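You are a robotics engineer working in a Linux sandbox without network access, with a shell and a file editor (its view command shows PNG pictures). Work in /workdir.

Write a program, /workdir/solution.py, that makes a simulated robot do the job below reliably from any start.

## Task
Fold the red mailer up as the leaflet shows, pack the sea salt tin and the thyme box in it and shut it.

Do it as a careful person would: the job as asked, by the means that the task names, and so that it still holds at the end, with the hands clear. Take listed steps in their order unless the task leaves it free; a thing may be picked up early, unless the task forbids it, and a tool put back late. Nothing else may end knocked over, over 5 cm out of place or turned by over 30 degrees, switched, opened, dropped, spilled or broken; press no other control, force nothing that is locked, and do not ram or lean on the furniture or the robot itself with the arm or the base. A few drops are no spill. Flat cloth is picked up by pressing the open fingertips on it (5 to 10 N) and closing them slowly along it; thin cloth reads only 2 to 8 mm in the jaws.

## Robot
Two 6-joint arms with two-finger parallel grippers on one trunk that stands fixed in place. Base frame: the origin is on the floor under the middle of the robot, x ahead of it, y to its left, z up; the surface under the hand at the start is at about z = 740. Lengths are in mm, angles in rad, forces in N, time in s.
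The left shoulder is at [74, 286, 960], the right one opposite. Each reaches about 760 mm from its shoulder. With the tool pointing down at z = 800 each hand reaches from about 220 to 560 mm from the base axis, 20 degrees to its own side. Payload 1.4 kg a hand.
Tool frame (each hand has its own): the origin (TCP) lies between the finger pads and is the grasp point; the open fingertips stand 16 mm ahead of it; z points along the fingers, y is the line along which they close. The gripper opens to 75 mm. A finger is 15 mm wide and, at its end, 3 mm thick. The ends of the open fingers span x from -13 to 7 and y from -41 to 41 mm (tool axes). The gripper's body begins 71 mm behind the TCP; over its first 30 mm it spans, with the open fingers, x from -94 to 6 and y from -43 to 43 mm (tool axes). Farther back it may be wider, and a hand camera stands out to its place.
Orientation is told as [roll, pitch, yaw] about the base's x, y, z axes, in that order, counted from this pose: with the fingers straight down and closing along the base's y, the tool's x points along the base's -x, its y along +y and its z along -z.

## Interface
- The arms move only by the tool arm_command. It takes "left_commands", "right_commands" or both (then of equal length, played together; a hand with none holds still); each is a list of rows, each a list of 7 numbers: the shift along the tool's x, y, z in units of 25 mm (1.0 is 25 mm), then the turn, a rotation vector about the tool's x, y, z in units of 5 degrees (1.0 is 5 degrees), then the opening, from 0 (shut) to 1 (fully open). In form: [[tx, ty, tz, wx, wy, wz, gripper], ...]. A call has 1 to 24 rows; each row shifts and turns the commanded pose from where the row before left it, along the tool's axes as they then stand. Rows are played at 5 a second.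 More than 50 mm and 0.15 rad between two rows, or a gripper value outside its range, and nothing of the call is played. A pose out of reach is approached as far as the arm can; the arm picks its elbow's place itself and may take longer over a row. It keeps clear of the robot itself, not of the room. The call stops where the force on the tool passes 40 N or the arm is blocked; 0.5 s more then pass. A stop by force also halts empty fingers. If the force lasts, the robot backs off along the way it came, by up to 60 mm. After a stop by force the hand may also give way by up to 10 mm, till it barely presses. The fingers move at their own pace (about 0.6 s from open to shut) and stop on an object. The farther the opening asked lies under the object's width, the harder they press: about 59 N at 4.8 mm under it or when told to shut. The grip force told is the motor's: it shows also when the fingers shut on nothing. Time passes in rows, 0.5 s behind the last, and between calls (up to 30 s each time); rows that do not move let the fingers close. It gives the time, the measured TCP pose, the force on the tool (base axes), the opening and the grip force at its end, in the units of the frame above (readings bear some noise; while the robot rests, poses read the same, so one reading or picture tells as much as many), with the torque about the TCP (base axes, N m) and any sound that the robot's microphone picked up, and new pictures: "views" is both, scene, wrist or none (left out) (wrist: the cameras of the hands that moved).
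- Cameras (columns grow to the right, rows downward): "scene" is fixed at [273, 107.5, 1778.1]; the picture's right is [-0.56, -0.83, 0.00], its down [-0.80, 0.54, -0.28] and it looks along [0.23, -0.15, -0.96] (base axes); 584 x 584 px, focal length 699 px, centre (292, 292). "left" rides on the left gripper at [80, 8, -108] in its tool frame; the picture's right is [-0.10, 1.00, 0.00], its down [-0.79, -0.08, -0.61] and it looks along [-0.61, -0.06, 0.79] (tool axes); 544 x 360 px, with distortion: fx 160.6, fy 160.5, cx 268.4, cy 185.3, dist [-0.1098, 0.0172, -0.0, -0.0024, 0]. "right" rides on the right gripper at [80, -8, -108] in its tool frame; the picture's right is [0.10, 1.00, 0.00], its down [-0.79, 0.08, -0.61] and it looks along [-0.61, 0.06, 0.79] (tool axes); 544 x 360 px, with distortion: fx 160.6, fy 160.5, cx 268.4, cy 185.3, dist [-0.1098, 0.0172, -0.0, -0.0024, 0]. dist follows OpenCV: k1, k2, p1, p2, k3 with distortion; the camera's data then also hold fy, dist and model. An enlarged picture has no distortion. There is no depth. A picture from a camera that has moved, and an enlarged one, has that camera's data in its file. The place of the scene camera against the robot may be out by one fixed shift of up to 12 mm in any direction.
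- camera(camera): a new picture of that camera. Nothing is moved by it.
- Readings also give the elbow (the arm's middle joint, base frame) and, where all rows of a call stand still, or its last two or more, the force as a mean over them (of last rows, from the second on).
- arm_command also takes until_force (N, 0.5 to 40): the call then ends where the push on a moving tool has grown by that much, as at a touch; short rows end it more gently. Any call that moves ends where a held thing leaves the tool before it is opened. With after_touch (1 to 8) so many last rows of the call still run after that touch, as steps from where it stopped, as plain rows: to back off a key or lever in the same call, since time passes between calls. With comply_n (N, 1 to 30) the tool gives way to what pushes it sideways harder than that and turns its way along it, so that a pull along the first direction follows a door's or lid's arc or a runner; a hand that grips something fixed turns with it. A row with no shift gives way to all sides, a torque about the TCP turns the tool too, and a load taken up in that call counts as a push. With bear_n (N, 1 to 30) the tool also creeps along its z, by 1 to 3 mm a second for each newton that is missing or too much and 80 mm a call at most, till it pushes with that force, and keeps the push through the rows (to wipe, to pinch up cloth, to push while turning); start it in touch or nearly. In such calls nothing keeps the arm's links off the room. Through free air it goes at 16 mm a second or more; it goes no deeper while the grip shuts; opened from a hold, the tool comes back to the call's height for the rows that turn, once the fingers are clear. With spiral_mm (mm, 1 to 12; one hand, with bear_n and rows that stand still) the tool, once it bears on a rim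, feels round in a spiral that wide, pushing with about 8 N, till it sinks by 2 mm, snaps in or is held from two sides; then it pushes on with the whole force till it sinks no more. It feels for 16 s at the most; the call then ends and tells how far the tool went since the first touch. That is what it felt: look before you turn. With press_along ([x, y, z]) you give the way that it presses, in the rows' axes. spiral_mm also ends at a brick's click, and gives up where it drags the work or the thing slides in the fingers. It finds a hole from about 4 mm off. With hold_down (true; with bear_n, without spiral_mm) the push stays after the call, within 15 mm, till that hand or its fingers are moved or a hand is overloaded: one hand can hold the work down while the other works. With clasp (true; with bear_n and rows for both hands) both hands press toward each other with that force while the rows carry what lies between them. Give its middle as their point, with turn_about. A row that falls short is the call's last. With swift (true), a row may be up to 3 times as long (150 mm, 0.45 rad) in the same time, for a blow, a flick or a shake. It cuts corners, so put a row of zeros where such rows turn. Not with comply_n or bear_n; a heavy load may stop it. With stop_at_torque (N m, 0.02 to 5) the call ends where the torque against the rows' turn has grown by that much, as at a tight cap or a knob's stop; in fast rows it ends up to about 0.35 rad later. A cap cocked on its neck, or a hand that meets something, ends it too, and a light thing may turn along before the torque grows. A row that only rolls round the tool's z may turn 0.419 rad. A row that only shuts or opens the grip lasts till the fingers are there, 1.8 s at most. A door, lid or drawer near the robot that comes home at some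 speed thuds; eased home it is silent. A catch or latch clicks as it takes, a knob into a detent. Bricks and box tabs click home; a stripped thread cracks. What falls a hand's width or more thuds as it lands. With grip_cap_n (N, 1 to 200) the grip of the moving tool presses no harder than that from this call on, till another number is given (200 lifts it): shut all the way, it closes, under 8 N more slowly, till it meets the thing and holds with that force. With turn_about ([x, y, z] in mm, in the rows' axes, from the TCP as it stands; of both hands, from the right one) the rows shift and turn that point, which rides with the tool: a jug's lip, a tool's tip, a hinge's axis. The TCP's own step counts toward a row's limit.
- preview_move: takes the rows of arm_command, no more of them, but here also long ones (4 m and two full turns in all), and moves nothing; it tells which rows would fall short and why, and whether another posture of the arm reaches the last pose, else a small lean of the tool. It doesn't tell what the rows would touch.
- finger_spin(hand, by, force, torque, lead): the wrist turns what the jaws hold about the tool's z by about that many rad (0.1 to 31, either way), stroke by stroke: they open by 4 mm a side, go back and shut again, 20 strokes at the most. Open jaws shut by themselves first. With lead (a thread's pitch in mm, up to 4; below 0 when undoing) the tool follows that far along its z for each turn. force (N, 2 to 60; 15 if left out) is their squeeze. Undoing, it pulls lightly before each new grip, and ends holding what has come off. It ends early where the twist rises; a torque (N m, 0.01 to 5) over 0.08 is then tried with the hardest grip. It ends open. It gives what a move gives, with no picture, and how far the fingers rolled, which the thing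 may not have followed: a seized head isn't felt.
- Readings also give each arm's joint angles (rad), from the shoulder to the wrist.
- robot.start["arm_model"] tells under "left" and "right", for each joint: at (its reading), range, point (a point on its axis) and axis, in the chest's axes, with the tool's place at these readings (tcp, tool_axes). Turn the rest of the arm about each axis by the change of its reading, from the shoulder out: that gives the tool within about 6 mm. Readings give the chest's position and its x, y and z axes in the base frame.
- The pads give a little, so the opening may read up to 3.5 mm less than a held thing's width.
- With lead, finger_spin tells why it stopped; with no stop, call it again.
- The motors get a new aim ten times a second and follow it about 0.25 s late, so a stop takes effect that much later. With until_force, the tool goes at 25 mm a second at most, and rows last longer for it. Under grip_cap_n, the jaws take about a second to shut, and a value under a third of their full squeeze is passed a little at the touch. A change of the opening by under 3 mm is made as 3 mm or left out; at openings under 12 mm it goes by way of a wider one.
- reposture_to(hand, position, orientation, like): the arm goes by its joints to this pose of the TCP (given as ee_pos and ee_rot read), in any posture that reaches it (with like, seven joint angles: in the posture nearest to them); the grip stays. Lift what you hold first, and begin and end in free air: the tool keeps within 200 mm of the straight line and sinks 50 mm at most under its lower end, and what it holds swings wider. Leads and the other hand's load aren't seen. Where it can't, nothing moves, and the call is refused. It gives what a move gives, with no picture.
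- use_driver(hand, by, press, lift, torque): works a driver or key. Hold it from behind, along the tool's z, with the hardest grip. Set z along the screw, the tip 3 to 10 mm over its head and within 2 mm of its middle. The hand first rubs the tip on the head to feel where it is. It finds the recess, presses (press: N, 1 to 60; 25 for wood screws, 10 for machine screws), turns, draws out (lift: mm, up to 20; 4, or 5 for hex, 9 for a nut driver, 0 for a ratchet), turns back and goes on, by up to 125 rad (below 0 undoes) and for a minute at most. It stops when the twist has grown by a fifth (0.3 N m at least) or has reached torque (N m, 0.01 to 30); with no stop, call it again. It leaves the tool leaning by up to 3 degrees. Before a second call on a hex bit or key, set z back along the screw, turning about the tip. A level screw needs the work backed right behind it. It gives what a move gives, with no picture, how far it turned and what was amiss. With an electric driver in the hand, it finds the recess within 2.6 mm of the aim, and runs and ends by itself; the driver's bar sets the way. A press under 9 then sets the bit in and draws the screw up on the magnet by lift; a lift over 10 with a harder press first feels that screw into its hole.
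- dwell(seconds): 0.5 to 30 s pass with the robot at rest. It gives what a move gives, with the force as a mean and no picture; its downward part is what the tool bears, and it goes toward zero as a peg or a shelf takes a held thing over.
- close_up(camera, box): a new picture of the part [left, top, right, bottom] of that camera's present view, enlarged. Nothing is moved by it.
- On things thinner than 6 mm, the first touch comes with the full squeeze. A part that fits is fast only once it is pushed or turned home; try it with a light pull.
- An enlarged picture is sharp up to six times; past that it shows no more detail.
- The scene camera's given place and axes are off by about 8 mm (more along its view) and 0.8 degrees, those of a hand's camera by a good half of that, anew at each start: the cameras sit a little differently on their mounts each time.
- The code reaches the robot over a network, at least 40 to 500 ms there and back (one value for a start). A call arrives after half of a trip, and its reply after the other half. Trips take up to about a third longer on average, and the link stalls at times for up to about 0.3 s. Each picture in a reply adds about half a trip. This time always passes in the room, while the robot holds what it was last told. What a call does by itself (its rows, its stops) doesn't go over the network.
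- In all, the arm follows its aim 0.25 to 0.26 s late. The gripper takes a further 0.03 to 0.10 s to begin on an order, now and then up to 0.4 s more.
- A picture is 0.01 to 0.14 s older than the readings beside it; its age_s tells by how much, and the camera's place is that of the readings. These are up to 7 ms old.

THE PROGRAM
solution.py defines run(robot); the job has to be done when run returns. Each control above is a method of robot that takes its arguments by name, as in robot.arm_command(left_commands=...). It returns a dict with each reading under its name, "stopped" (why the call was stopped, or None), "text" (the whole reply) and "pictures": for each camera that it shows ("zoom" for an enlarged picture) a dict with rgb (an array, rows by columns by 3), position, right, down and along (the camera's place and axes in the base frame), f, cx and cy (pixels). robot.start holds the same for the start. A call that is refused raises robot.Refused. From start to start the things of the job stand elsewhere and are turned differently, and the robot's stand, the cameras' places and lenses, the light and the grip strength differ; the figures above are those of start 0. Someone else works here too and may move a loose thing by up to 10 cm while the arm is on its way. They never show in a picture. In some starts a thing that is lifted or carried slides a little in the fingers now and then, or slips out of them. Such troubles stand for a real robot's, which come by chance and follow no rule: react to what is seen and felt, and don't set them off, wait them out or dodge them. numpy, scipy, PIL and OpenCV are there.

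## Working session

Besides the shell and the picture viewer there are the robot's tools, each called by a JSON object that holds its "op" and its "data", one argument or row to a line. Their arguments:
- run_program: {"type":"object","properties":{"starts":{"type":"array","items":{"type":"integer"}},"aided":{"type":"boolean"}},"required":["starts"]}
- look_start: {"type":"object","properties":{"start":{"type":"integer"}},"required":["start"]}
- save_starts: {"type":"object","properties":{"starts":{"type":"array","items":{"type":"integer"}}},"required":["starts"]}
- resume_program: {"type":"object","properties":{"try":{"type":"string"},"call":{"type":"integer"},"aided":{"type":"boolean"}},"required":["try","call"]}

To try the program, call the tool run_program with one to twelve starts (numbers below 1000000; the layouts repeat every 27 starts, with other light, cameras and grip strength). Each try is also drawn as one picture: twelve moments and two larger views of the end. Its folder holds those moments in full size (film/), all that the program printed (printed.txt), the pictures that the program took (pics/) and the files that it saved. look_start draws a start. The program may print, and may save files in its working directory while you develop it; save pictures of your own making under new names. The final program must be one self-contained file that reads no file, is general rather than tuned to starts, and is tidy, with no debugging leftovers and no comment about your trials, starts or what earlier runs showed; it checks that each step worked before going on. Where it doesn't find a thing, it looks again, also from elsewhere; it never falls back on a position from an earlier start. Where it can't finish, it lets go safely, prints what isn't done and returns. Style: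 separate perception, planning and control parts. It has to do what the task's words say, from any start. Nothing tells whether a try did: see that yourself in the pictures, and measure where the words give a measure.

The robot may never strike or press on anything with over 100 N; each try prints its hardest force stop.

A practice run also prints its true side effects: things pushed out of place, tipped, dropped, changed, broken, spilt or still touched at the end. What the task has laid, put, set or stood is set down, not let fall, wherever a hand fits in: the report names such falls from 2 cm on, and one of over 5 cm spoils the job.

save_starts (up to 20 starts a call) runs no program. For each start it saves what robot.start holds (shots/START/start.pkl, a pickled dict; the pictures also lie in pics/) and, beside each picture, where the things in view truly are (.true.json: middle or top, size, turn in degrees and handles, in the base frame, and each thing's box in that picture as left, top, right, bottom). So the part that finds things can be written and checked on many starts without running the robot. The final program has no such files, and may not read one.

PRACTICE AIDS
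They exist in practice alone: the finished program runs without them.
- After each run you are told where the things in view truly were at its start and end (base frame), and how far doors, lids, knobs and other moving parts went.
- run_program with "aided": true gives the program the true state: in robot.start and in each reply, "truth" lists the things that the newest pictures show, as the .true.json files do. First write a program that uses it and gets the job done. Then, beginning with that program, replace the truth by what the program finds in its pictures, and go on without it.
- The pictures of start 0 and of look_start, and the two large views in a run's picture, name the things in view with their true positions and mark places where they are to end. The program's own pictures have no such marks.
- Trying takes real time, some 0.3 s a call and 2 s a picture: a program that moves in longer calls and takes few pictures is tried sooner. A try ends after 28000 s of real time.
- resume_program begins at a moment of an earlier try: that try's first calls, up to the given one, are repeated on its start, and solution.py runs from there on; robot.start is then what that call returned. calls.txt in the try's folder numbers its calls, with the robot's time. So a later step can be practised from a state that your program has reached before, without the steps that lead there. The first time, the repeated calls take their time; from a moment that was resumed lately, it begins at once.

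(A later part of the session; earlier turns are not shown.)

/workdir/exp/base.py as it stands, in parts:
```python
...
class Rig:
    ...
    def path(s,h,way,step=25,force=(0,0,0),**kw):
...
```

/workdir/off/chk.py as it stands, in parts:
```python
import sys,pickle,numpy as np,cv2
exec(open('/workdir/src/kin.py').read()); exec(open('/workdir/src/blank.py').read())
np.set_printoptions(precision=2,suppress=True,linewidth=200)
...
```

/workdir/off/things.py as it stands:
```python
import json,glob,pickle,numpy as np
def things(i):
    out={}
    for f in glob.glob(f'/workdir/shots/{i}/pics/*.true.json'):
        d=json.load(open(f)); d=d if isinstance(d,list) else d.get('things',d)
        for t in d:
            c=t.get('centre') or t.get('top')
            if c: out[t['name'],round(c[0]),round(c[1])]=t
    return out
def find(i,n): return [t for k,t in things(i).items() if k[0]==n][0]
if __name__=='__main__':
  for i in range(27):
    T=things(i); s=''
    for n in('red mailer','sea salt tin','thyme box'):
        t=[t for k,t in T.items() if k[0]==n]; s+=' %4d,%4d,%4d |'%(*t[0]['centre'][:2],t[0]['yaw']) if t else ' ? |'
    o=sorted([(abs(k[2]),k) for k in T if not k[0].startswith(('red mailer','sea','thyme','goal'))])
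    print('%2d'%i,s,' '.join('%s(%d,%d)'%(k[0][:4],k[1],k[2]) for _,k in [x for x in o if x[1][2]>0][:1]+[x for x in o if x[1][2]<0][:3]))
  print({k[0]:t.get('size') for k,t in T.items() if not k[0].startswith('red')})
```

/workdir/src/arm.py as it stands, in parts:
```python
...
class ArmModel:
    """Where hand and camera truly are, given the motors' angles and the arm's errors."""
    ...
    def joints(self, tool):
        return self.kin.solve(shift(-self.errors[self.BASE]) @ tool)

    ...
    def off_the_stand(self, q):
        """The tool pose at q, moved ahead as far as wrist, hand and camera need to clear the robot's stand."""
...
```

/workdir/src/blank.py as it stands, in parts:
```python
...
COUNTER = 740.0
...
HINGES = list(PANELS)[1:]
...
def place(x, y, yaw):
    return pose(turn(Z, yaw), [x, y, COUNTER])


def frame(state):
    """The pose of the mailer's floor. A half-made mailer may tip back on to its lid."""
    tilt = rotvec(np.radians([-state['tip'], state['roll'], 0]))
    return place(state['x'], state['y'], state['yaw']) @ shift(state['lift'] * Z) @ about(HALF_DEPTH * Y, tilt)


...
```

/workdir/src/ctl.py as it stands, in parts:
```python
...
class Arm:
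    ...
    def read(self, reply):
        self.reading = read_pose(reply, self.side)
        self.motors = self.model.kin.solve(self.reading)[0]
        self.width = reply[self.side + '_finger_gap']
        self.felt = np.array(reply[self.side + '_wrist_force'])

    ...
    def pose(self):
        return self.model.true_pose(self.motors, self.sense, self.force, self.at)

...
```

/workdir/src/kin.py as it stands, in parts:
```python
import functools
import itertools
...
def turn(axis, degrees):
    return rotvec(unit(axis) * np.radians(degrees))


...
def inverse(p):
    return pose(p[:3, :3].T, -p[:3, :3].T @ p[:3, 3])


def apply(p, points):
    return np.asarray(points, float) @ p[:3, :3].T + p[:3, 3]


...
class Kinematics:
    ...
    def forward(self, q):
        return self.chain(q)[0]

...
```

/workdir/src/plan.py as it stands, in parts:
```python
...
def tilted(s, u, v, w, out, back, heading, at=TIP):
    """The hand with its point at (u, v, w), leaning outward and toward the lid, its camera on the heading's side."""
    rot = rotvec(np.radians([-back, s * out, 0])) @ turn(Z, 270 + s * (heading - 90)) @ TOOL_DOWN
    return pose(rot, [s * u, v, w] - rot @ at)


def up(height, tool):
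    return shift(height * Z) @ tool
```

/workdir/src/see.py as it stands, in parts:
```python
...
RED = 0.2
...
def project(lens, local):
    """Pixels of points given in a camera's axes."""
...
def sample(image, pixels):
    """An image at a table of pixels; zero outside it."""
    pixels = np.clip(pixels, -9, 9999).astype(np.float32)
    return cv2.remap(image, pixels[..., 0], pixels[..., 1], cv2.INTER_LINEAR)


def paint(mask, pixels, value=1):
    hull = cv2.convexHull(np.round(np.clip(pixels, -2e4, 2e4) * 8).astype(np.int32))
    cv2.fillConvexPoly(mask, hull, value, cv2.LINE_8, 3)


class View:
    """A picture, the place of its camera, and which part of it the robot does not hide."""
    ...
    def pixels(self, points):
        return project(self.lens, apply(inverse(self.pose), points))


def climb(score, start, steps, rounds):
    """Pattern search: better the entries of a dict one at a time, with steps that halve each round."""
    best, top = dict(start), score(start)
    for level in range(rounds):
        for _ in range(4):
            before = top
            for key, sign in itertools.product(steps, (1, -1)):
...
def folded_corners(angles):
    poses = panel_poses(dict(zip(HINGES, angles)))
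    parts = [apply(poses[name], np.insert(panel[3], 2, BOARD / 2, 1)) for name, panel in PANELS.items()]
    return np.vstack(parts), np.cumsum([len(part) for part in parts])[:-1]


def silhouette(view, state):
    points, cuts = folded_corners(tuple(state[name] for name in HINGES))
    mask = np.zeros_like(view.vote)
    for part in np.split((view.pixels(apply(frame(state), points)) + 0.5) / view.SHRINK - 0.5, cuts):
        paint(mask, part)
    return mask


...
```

View /workdir/pics/m.png

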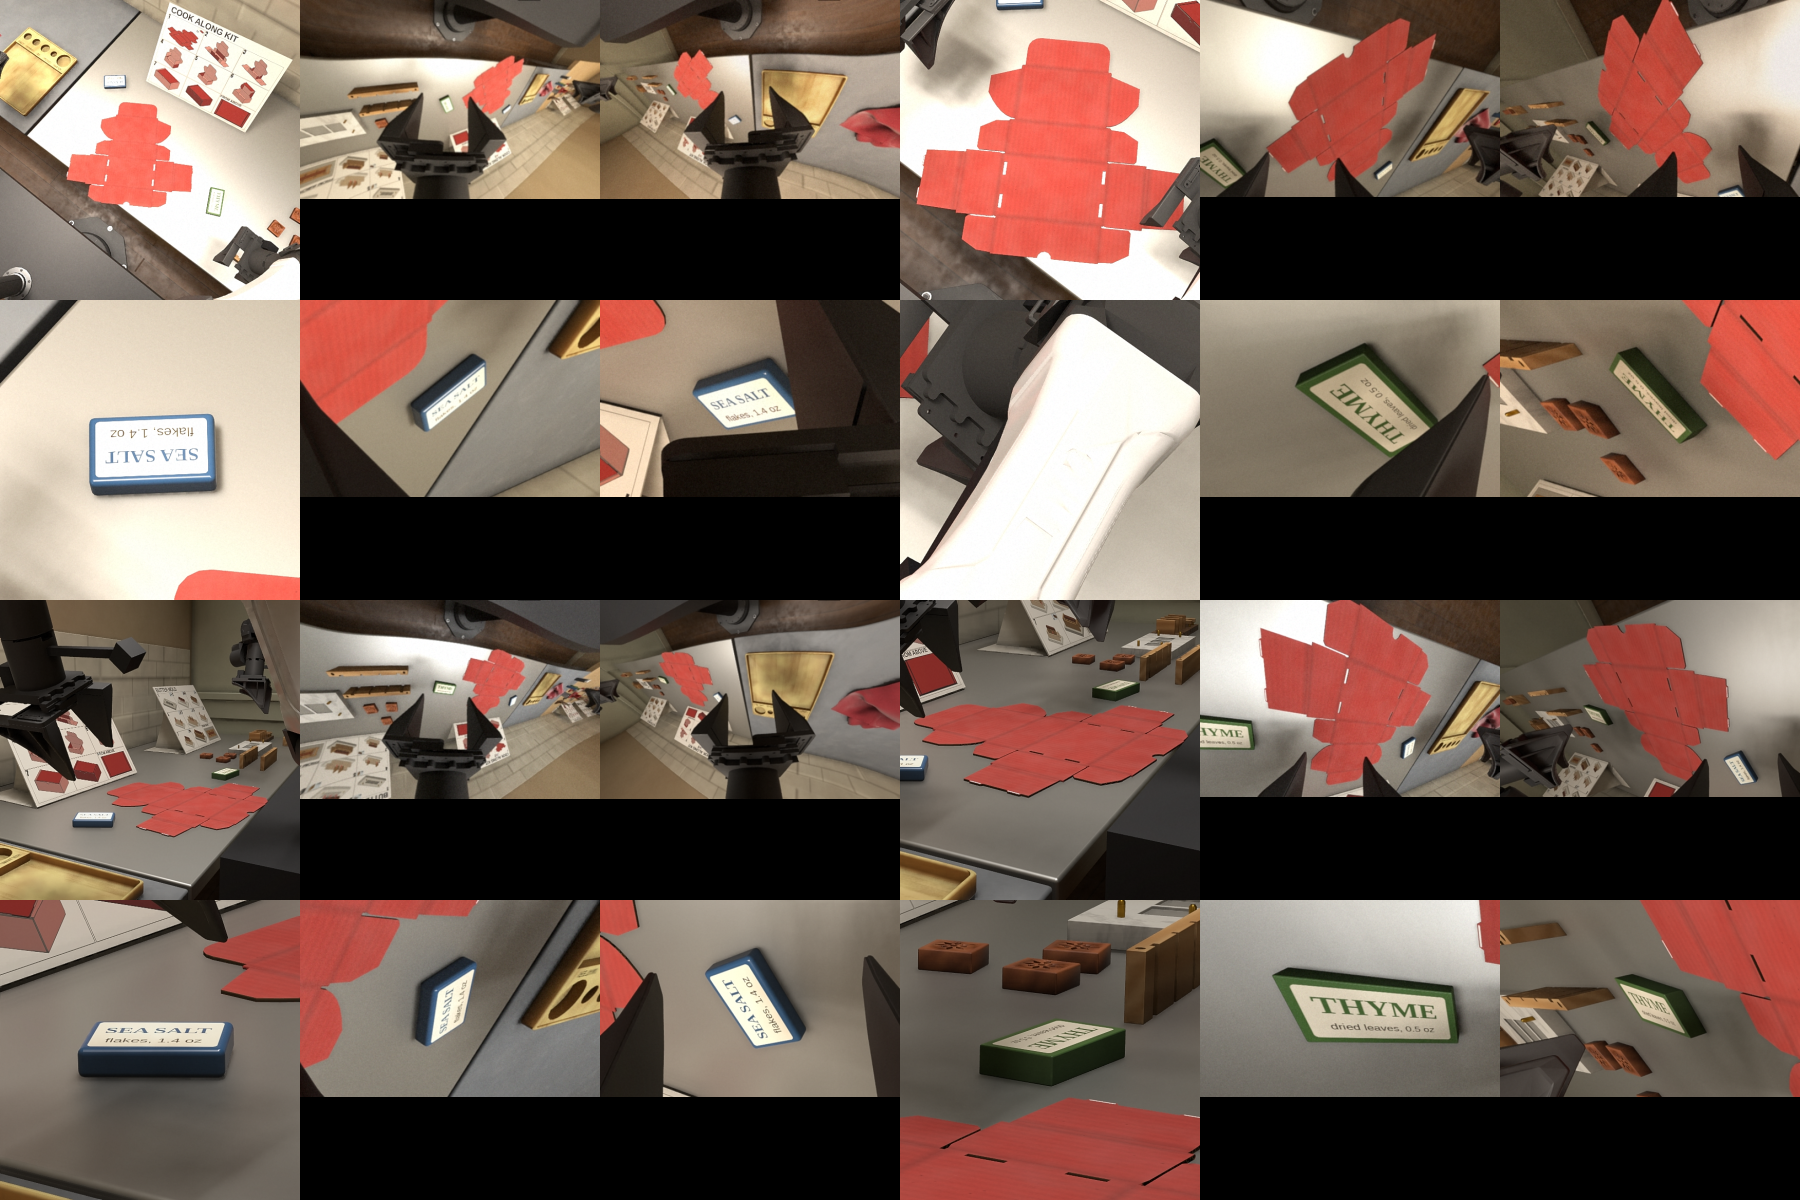

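```bash
cd /workdir; cat >> off/lib.py <<'E'
def undump(w):
    v=View(w['name'],{**w['lens'],'rgb':cv2.imdecode(w['jpg'],1)},lambda p=w['pose']:(p,None),[]); v.clear=cv2.imdecode(w['clear'],0).astype('f')
    v.vote=cv2.resize(np.where(v.red>RED,1,-v.clear).astype('f'),None,fx=1/3,fy=1/3,interpolation=cv2.INTER_AREA); return v
def load58(n):
    d=pickle.load(open(f'/workdir/runs/058_start{n}/data.pkl','rb')); d['V']=[undump(w) for w in d['V']]; d['W']=[undump(w) for w in d['W']]; return d
E
cat > off/t13.py <<'E'
exec(open('/workdir/off/lib.py').read())
ims=[];big=[]
for n in (5,13,16,23):
    d=load58(n)
    for k,name in enumerate(('sea salt tin','thyme box')):
        t=d['truth'][name]; T=d['G']@place(*t['centre'][:2],t['yaw']); u,v=np.meshgrid(np.arange(-50,50.1,.5),np.arange(32,-32.1,-.5)); P=apply(T,np.stack([u,v,u*0+18],-1))
        for w in d['W'][3+3*k:6+3*k]:
            im=sample(w.rgb,w.pixels(P))[...,::-1].astype('u1').copy(); im[4::20,::20]=(0,0,255); ims.append(im)
    x,y=np.meshgrid(np.arange(900,100,-3.),np.arange(650,-650,-3.),indexing='ij'); P=np.stack([x,y,x*0+742],-1); S=[]
    for w in d['V']:
        px=w.pixels(P); c=sample(w.rgb,px); ok=(sample(w.clear,px)>.9)&((P-w.pose[:3,3])@w.pose[:3,2]>20); c[~ok]=np.nan; S.append(c)
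    big.append(np.nan_to_num(np.nanmedian(S,0))[...,::-1].astype('u1'))
A=np.vstack([np.hstack(ims[i:i+6]) for i in range(0,24,6)]); B=np.vstack([np.hstack(big[:2]),np.hstack(big[2:])])
cv2.imwrite('pics/m.png',np.vstack([A,cv2.resize(B,(A.shape[1],int(B.shape[0]*A.shape[1]/B.shape[1])))]))
E
python3 off/t13.py 2>/dev/null
```

```text
(no output)
```

View /workdir/pics/m.png

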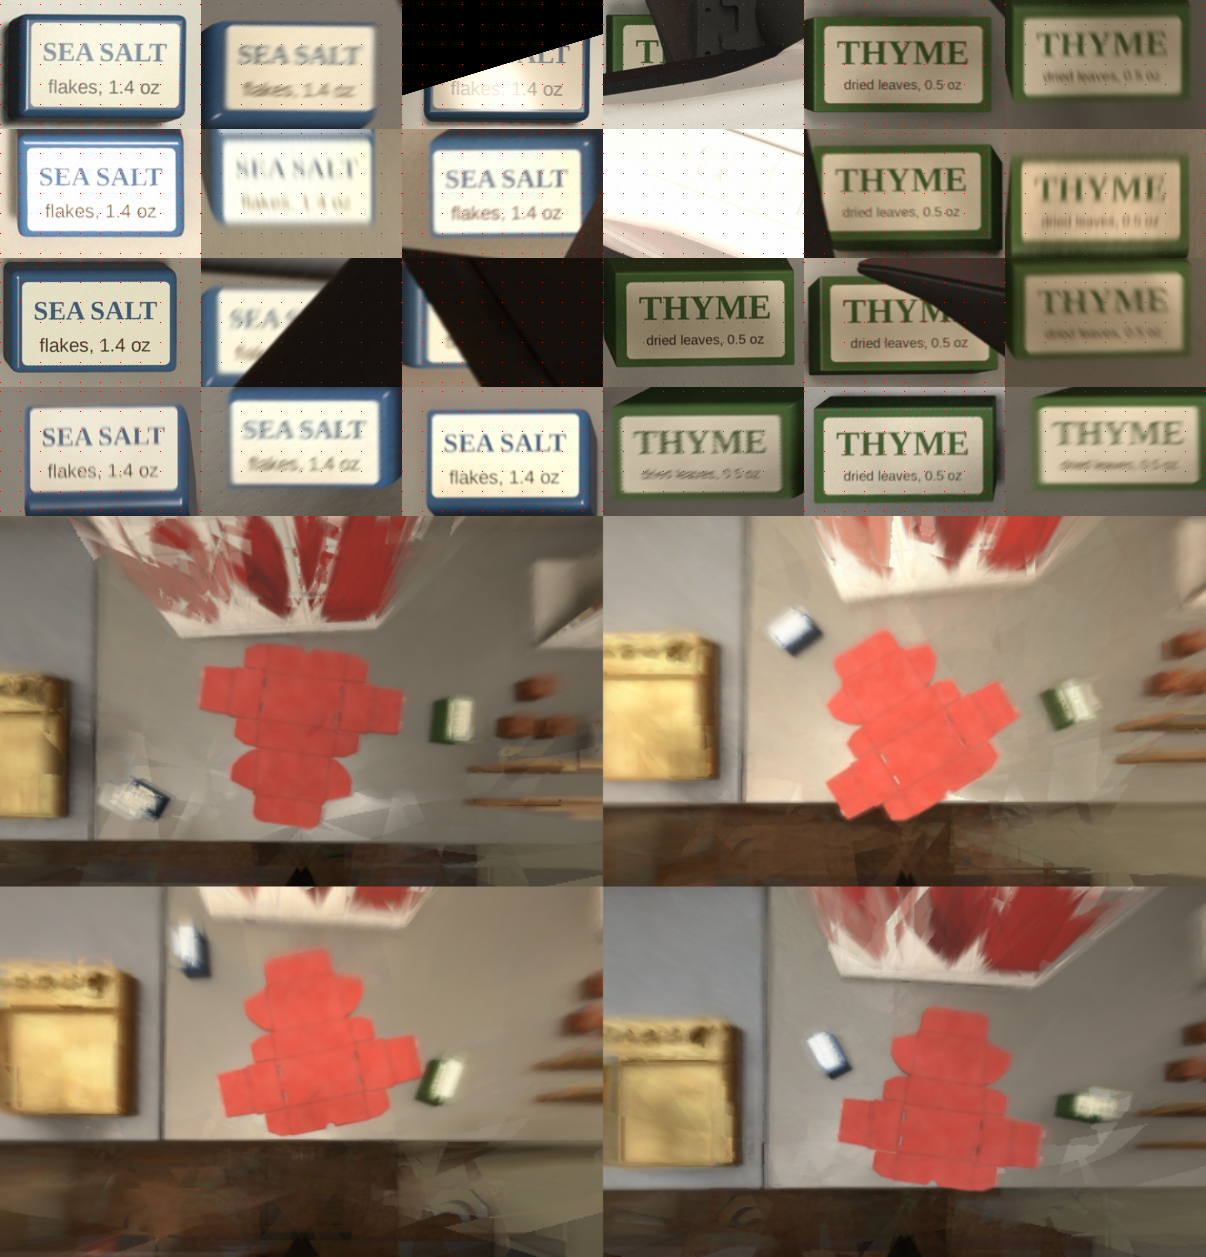

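```bash
cd /workdir; df -h . | tail -1; du -sh runs; ls runs/058_start5 runs/058_start5/pics | head -24 | tr '\n' ' '; cat runs/058_start5/calls.txt | head -8; python3 - <<'E'
import sys; sys.path.insert(0,'off')
from things import *
for i in (0,4,5,16,21):
    T=things(i); print(i,[(k[0][:14],[round(x) for x in (t.get('centre') or t.get('top'))],[round(x) for x in t.get('size',[])],round(t.get('yaw',0))) for k,t in T.items() if ('tray' in k[0] or 'leaf' in k[0] or 'sheet' in k[0] or 'card' in k[0])])
print({k[0] for k in things(0)})
E
python3 off/things.py | cut -c1-58 | head -27 | paste - - 
```

```text
/dev/vda        252G  2.5G   79G   4% /
989M	runs
runs/058_start5: calls.txt data.pkl film film.png pics printed.txt solution.py  runs/058_start5/pics: 000_left.json 000_left.png 000_right.json 000_right.png 000_scene.json 000_scene.png 002_scene.json 002_scene.png 003_right.json 003_right.png 004_left.json 004_left.png 007_left.json 007_left.png 1 2.8 s arm_command
2 2.9 s camera
3 3.1 s camera
4 3.3 s camera
5 9.2 s arm_command
6 9.3 s camera
7 11.6 s arm_command
8 11.7 s camera
0 []
4 []
5 []
16 [('bamboo tray', [550, 480, 750], [258, 300, 20], -90)]
21 []
{'red mailer right lid wing', 'red mailer right wall top', 'thyme box', 'red mailer left front ear', 'red mailer left inner wall', 'red mailer left outer wall', 'red mailer inside', 'red mailer front wall', 'red mailer', 'red mailer right outer wall', 'red mailer right inner wall', 'red mailer left wall top', 'red mailer right back ear', 'sea salt tin', 'red mailer right front ear', 'red mailer back wall'}
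 0   473, -49, -97 |  374, 216, -77 |  426,-377,  42 | 	 1   418,  39, -77 |  410, 328,  42 |  574,-185, 106 | car
 2   312,-124,-118 |  503,  97,-165 |  262,-390,  76 | bam	 3   395, 116,-111 |  611, 230, -33 |  496,-258, -18 | car
 4   416, 174,-148 |  316, 347,  97 |  511,-260,-115 | car	 5   507,   4,  83 |  290, 331,  61 |  461,-302,  -6 | car
 6   354,  18, -96 |  536, 215,  65 |  386,-290,-130 | 	 7   482, -90, -92 |  514, 221,  95 |  637,-289, -11 | bam
 8   346, -27,-136 |  377, 183,   9 |  410,-434, 120 | bam	 9   419, -27, -90 |  388, 271, 149 |  570,-241, -82 | car
10   364,  23, -74 |  519, 289,-152 |  482,-246,-106 | bam	11   390,  -9,-103 |  539, 203,  22 |  446,-418,  39 | bam
12   444,  19,-109 |  633, 244, -18 |  532,-337,-167 | bam	13   414, -38, -59 |  662, 226, 129 |  504,-331,-157 | bam
14   391, -56,-107 |  580, 177, -19 |  636,-287, -73 | bam	15   457, -70,  69 |  557, 287, 161 |  548,-290, 152 | bam
16   488, -40, -78 |  743, 226,   4 |  472,-283, -21 | bam	17   489, -61,-118 |  580, 221,-113 |  562,-411,  65 | car
18   487, -63,  30 |  613, 326, -63 |  685,-188, 160 | bam	19   400, -76,-119 |  403, 192,  45 |  528,-396, -40 | gro
20   374,-174,  34 |  592, 112, 168 |  488,-400, 105 | bam	21   441, 145, 139 |  326, 379, 164 |  403,-179,  66 | 
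22   417,  55,-150 |  337, 337, 159 |  307,-192,-171 | 	23   368, -76, -98 |  533, 154,-153 |  419,-373,  79 | bam
24   482,  37, 113 |  328, 293,  -7 |  429,-250,-127 | car	25   424, -32,-123 |  586, 257, -84 |  586,-309,  10 | bam
26   344, -24, -56 |  445, 256,-143 |  366,-441, -29 | car	
```

```bash
cd /workdir
python3 - <<'E'
s=open('/workdir/src/see.py').read()
s=s.replace('''        return project(self.lens, apply(inverse(self.pose), points))

''','''        return project(self.lens, apply(inverse(self.pose), points))

    def colours(self, points):
        """Logarithms of red, green and blue at a table of points; nan where the view does not show them."""
        pixels = self.pixels(points)
        seen = (sample(self.clear, pixels) > 0.9) & ((points - self.pose[:3, 3]) @ self.pose[:3, 2] > 20)
        return np.where(seen[..., None], np.log(sample(self.rgb, pixels) + 12), np.nan)

''')
open('/workdir/src/see.py','w').write(s)
s=open('/workdir/src/blank.py').read()
s+='''

# An item's frame: origin under its middle, y along its length. Its hue weighs red, green and blue.
Item = collections.namedtuple('Item', 'name side width length label hue')
ITEMS = [Item('sea salt tin', -1, 52, 84, (42, 73), (-1, 0, 1)),
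         Item('thyme box', 1, 48, 90, (39, 79), (-0.8, 1.2, -0.4))]
ITEM_HEIGHT = 18.0
'''
open('/workdir/src/blank.py','w').write(s)
s=open('/workdir/src/kin.py').read()
s=s.replace('import functools','import collections\nimport functools')
open('/workdir/src/kin.py','w').write(s)
E
cat > src/see2.py <<'E'


def ground(cell, height):
    """A table of points at a height over the counter and its surroundings."""
    return np.stack(np.meshgrid(np.arange(100, 900, cell), np.arange(-640, 640, cell), COUNTER + height,
                                indexing='ij'), -1)[:, :, 0]


def mosaic(views, points):
    """The views' median colour at the points, each view's counted from the counter's own; zero where none sees."""
    counter = ground(20, 0)[12:28, 14:50]
    layers = []
    for view in views:
        colours = view.colours(counter).reshape(-1, 3)
        colours = colours[colours[:, 0] - colours[:, 1] < 0.3]
        if len(colours) > 20:
            layers.append(view.colours(points) - np.median(colours, 0))
    return np.ma.median(np.ma.masked_invalid(layers or [np.nan * points]), 0).filled(0).astype(np.float32)


def label_border(item):
    """Points along the four sides of an item's label, and their outward normals."""
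    half, along = np.array([*item.label, 0]) / 2, np.linspace(-0.85, 0.85, 12)[:, None]
    normals = np.array([X, Y, -X, -Y])[:, None]
    return (normals + along * np.cross(Z, normals)) * half + ITEM_HEIGHT * Z, normals


def label_contrast(views, item, where, widths=(0.7, 1.5, 2.5)):
    """For each side of the label, how clearly the views show it brighter than its rim (1 at best)."""
    points, normals = label_border(item)
    steps = np.hstack([np.repeat(normals * width, points.shape[1], 1) for width in widths])
    points = np.tile(points, (1, len(widths), 1))
    pairs = apply(where, np.vstack([points - steps, points + steps]))
    contrast = np.hstack([np.subtract(*np.split(view.colours(pairs)[..., 0], 2)) for view in views])
    return np.nansum(np.tanh(2 * contrast), 1) / (np.isfinite(contrast).sum(1) + 4)


def fit_item(views, item, where, steps):
    """The pose near a guess at which the item's label shows best, and how clearly it does."""
    def moved(change):
        return where @ pose(turn(Z, change.get('yaw', 0)) @ turn(X, change.get('pitch', 0)),
                            [change.get(key, 0) for key in 'xyz'])

    change = dict.fromkeys(steps, 0.0)
    for widths, rounds in (((2, 3.5, 5), 2), ((0.7, 1.5, 2.5), 5)):
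        change, score = climb(lambda c: label_contrast(views, item, moved(c), widths).mean(), change, steps, rounds)
    return moved(change), score


def search_item(views, item):
    """The pose on the counter at which the item's coloured rim shows best, and how clearly it does."""
    points = ground(2, ITEM_HEIGHT)
    hue = np.clip(mosaic(views, points) @ np.float32(item.hue) / 0.4, 0, 1)
    patch = np.stack(np.mgrid[-56:57:2, -56:57:2, 0:1], -1)[:, :, 0]
    found = []
    for yaw in range(0, 180, 6):
        outside = (np.abs(patch @ turn(Z, yaw))[..., :2] - np.divide(item.label, 2)).max(-1)
        rim, margin = np.abs(outside - 3) < 2.5, np.abs(outside + 4) < 2.5
        match = cv2.filter2D(hue, -1, rim / rim.sum() - margin / margin.sum())
        found.append((place(*points.reshape(-1, 3)[match.argmax(), :2], yaw), match.max()))
    return max(found, key=lambda pair: pair[1])
E
cat > off/t14.py <<'E'
exec(open('/workdir/off/lib.py').read())
big=[]
for n in (5,13,16,23):
    d=load58(n)
    for k,it in enumerate(ITEMS):
        t=d['truth'][it.name]; T=d['G']@place(*t['centre'][:2],t['yaw']+90); s=''
        def err(P): E=inverse(T)@P; return '%.1f,%.1f,%.0f'%(*(P-T)[:2,3],(np.degrees(np.arctan2(E[1,0],E[0,0]))+90)%180-90)
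        for V in (d['V'],d['V'][:3],d['V'][:1]):
            t0=time.time(); P,sc=search_item(V,it); s+=' | %s %.2f %.1fs'%(err(P),sc,time.time()-t0)
            if V is d['V']: P0=P
        t0=time.time(); P,sc=fit_item(d['W'][3+3*k:6+3*k],it,P0,dict(x=4,y=4,yaw=6)); print(n,k,s,'fit',err(P),'%.2f %.1fs'%(sc,time.time()-t0))
    m=mosaic(d['V'],ground(4,0)); m=cv2.medianBlur(m,5); L=m.mean(2); ch=np.ptp(m,axis=2); g=cv2.morphologyEx(L,cv2.MORPH_GRADIENT,np.ones((5,5)))
    big.append(np.hstack([(np.exp(m)*128).clip(0,255)[...,::-1],np.stack([g>.15,g>.25,ch>.25],-1)*255]).astype('u1'))
cv2.imwrite('pics/m.png',np.vstack([np.hstack(big[:2]),np.hstack(big[2:])]))
E
python3 off/t14.py
```

```text
5 0  | 0.8,-2.5,-1 0.41 1.6s | 2.8,1.5,-1 0.24 0.5s | 0.8,-0.5,-1 0.38 0.4s fit 2.1,1.1,-0 0.65 0.0s
5 1  | -0.6,3.4,6 0.24 1.4s | -2.6,-0.6,0 0.18 0.5s | -0.6,1.4,0 0.34 0.4s fit -0.9,0.4,0 0.62 0.0s
13 0  | 120.8,-185.0,27 0.14 1.5s | -45.2,-29.0,-3 0.11 0.5s | -3.2,-1.0,-3 0.21 0.4s fit 119.8,-186.7,21 0.00 0.0s
13 1  | 0.9,2.0,1 0.13 1.5s | 0.9,-2.0,1 0.13 0.5s | 0.9,2.0,1 0.38 0.4s fit 0.5,4.2,0 0.67 0.0s
16 0  | -83.9,0.0,56 0.16 1.4s | -3.9,0.0,2 0.37 0.5s | -3.9,0.0,2 0.64 0.4s fit -87.7,-13.7,-90 0.13 0.0s
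16 1  | 0.8,5.0,3 0.19 1.4s | 2.8,7.0,3 0.08 0.5s | 0.8,3.0,3 0.48 0.4s fit 1.3,1.4,1 0.58 0.0s
23 0  | 10.2,-48.9,-3 0.22 1.6s | -71.8,-10.9,87 0.15 0.5s | -67.8,-12.9,-87 0.30 0.4s fit 26.0,-55.3,-14 0.02 0.0s
23 1  | 0.3,4.5,-1 0.28 1.5s | 0.3,0.5,-1 0.21 0.5s | -1.7,6.5,5 0.30 0.4s fit -2.0,5.5,0 0.45 0.0s
```

View /workdir/pics/m.png

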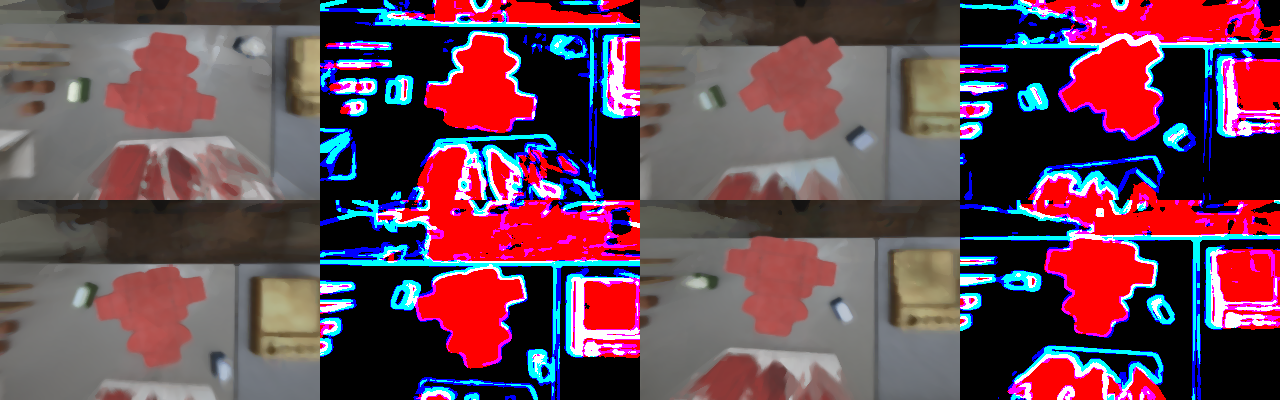

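```bash
cd /workdir; python3 - <<'E'
s=open('/workdir/src/see2.py').read()
s=s[:s.index('def search_item')]+'''def search_item(view, item):
    """The pose on the counter at which a view best shows a label with a rim of the item's colour, and how well."""
    points = ground(2.5, ITEM_HEIGHT)
    colours = mosaic([view], points)
    hue = colours @ np.float32(item.hue)
    patch = np.stack(np.mgrid[-55:56:2.5, -55:56:2.5, 0:1], -1)[:, :, 0]
    found = []
    for yaw in range(0, 180, 6):
        local = (patch @ turn(Z, yaw))[..., :2]
        beyond = np.dstack([local, -local]) - np.tile(item.label, 2) / 2
        rim, margin = np.abs(beyond.max(2) - 2.5) < 2, np.abs(beyond.max(2) + 3) < 2
        sides = [(rim & part, margin & part) for part in np.moveaxis(beyond == beyond.max(2, keepdims=True), 2, 0)]
        contrast = np.min([cv2.filter2D(colours[..., 0], -1, b / b.sum() - a / a.sum()) for a, b in sides], 0)
        tint = np.minimum(cv2.filter2D(hue, -1, rim / rim.sum()),
                          cv2.filter2D(hue, -1, rim / rim.sum() - margin / margin.sum()))
        match = np.minimum(contrast, 3 * tint)
        found.append((place(*points.reshape(-1, 3)[match.argmax(), :2], yaw), match.max()))
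    return max(found, key=lambda pair: pair[1])


def cover(points, margin=0):
    """The cells of the map within a margin of the points' convex hull."""
    mask = np.ones(MAP.shape[:2], np.uint8)
    paint(mask, (points[:, 1::-1] - MAP[0, 0, 1::-1]) / CELL, 0)
    return room_from(mask == 0) <= margin


def room_from(mask):
    """For each cell of the map, the distance to the nearest cell of the mask."""
    return CELL * cv2.distanceTransform(np.uint8(~mask), cv2.DIST_L2, 5)


def map_counter(views, state, places):
    """The x of the counter's near edge, and the cells taken by things that are no part of the job."""
    colours = cv2.medianBlur(mosaic(views, MAP), 5)
    light = colours.mean(2)
    profile = np.median(light[:, 60:-60], 1)[:90]
    edge = MAP[2 + np.argmax(profile[4:] - profile[:-4]), 0, 0]
    taken = (cv2.morphologyEx(light, cv2.MORPH_TOPHAT, np.ones((31, 1))) > 0.17) | (np.ptp(colours, axis=2) > 0.25)
    taken &= MAP[..., 0] > edge + 16
    for outline in footprint(state):
        taken &= ~cover(outline, 12)
    for where in places:
        taken &= ~cover(where[None, :3, 3], 80)
    _, labels, sizes, _ = cv2.connectedComponentsWithStats(np.uint8(taken))
    coloured = np.bincount(labels[np.ptp(colours, axis=2) > 0.25], minlength=len(sizes))
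    return edge, taken & (coloured[labels] > 30)
'''
s=s.replace('''def mosaic(''','''CELL = 4
MAP = ground(CELL, 0)


def mosaic(''')
open('/workdir/src/see2.py','w').write(s)
s=open('/workdir/src/see.py').read()
s=s.replace('''def silhouette(view, state):
''','''def footprint(state):
    """The corners of each panel in the base frame."""
    points, cuts = folded_corners(tuple(state[name] for name in HINGES))
    return np.split(apply(frame(state), points), cuts)


def silhouette(view, state):
''')
open('/workdir/src/see.py','w').write(s)
E
cat > off/t14.py <<'E'
exec(open('/workdir/off/lib.py').read())
big=[]
for n in (5,13,16,23):
    d=load58(n); pl=[]
    for k,it in enumerate(ITEMS):
        t=d['truth'][it.name]; T=d['G']@place(*t['centre'][:2],t['yaw']+90); s=''; pl.append(T)
        for v in d['V'][:3]+d['V'][3::4]:
            t0=time.time(); P,sc=search_item(v,it); s+=' %s%.0f/%.2f'%(v.name[0],np.linalg.norm((P-T)[:2,3]),sc)
        print(n,k,s,'%.1fs'%(time.time()-t0))
    e,tk=map_counter(d['V'],d['state'],pl); print('edge',e)
    m=mosaic(d['V'],MAP); im=(np.exp(m)*128).clip(0,255)[...,::-1].astype('u1'); im[tk]=im[tk]//2+np.uint8([120,0,0]); big.append(im)
cv2.imwrite('pics/m.png',np.hstack(big))
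E
python3 off/t14.py
```

```text
5 0  s3/0.39 r19/0.16 l1/0.38 l160/0.00 l80/0.06 r628/0.02 r96/0.02 1.5s
5 1  s2/0.43 r5/0.33 l24/0.12 l3/0.20 l5/0.38 r899/0.01 r597/0.01 1.5s
edge 196.0
13 0  s4/0.21 r297/0.02 l98/0.05 l607/0.01 l111/0.01 r92/0.04 r68/0.08 1.4s
13 1  s2/0.36 r1/0.16 l38/0.04 l4/0.13 l176/0.01 r456/0.02 r601/0.02 1.4s
edge 280.0
16 0  s3/0.64 r103/0.02 l651/0.10 l393/0.02 l595/0.01 r6/0.15 r89/0.09 1.3s
16 1  s4/0.48 r2/0.18 l29/0.06 l3/0.13 l3/0.34 r571/0.04 r541/0.03 1.3s
edge 352.0
23 0  s3/0.30 r15/0.06 l424/0.02 l71/0.04 l1/0.18 r2/0.26 r3/0.36 1.4s
23 1  s2/0.24 r0/0.32 l28/0.11 l9/0.02 l591/0.02 r537/0.07 r534/0.09 1.4s
edge 248.0
```

View /workdir/pics/m.png

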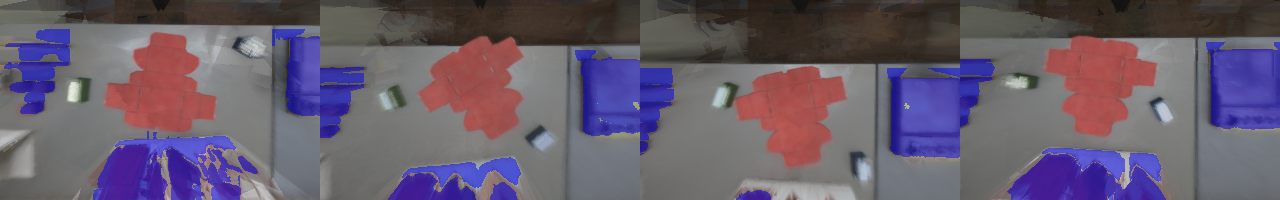

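```bash
cd /workdir; sed -i 's/cv2.morphologyEx(light, cv2.MORPH_TOPHAT, np.ones((31, 1))) > 0.17) | (np.ptp(colours, axis=2) > 0.25)/cv2.morphologyEx(light.clip(0), cv2.MORPH_TOPHAT, np.ones((41, 1))) > 0.17) | coloured/; s/^    profile = np.median/    coloured = np.ptp(colours, axis=2) > 0.25\n&/; /^    coloured = np.bincount/d; s/return edge, taken & (coloured\[labels\] > 30)/return edge, taken \& (np.bincount(labels[coloured], minlength=count)[labels] > 30)/; s/_, labels, sizes, _ = cv2.connectedComponentsWithStats/count, labels = cv2.connectedComponents/' src/see2.py
cat > off/t15.py <<'E'
exec(open('/workdir/off/lib.py').read()); sys.path.insert(0,'off'); from things import find
st=pickle.load(open('shots/0/start.pkl','rb')); A={-1:ArmModel('left',st),1:ArmModel('right',st)}
def ease(a,T):
    q,r=a.joints(T); return min(r,.5-(a.off_the_stand(q)-a.kin.forward(q))[0,3]/10)
out=[]
for i in range(27):
    s='%2d'%i
    for it in ITEMS:
        t=find(i,it.name); a=A[it.side]
        s+=' %3d '%np.linalg.norm(np.array(t['centre'][:2])-a.kin.base[:2])+''.join('#' if max(ease(a,up(h,place(*t['centre'][:2],t['yaw']+k)@tilted(1,0,-9,5,0,-l,-90))) for k in(90,-90) for h in(30,))>.15 else '.' for l in(-30,-15,0,15,30,45,55))
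    out.append(s)
for i in range(0,27,3): print('   '.join(out[i:i+3]))
for l in(0,15,30,45,55,65): print(l,[r for r in range(150,760,10) if ease(A[-1],place(60+r,290,-90)@tilted(1,0,0,20,0,-l,-90))>.15][::-1][0],end='; ')
E
python3 off/t15.py
```

```text
 0 325 ####### 374 #######    1 351 ####### 526 .###...    2 487 ..##### 221 #####..
 3 555 ...#### 438 ..#####    4 260 #####.. 452 #######    5 232 ####### 401 .######
 6 483 ####### 326 #######    7 460 ####### 577 ....###    8 337 ####### 374 .######
 9 329 ####### 513 .####..   10 459 ..##### 425 #######   11 488 ..##### 403 .######
12 575 ....### 473 ..#####   13 606 .....## 445 ..#####   14 534 ...#### 576 .......
15 497 ...#### 488 ..#####   16 686 .....## 412 .######   17 525 ####### 514 #######
18 553 ##..### 634 .....##   19 359 ####### 477 ..#####   20 564 ....### 439 #######
21 277 ####... 363 #######   22 279 #####.. 269 ###....   23 495 ..##### 366 #####..
24 268 ####... 372 .######   25 527 ####### 526 ...####   26 387 .###### 336 .######
0 480; 15 550; 30 620; 45 680; 55 710; 65 740; 
```

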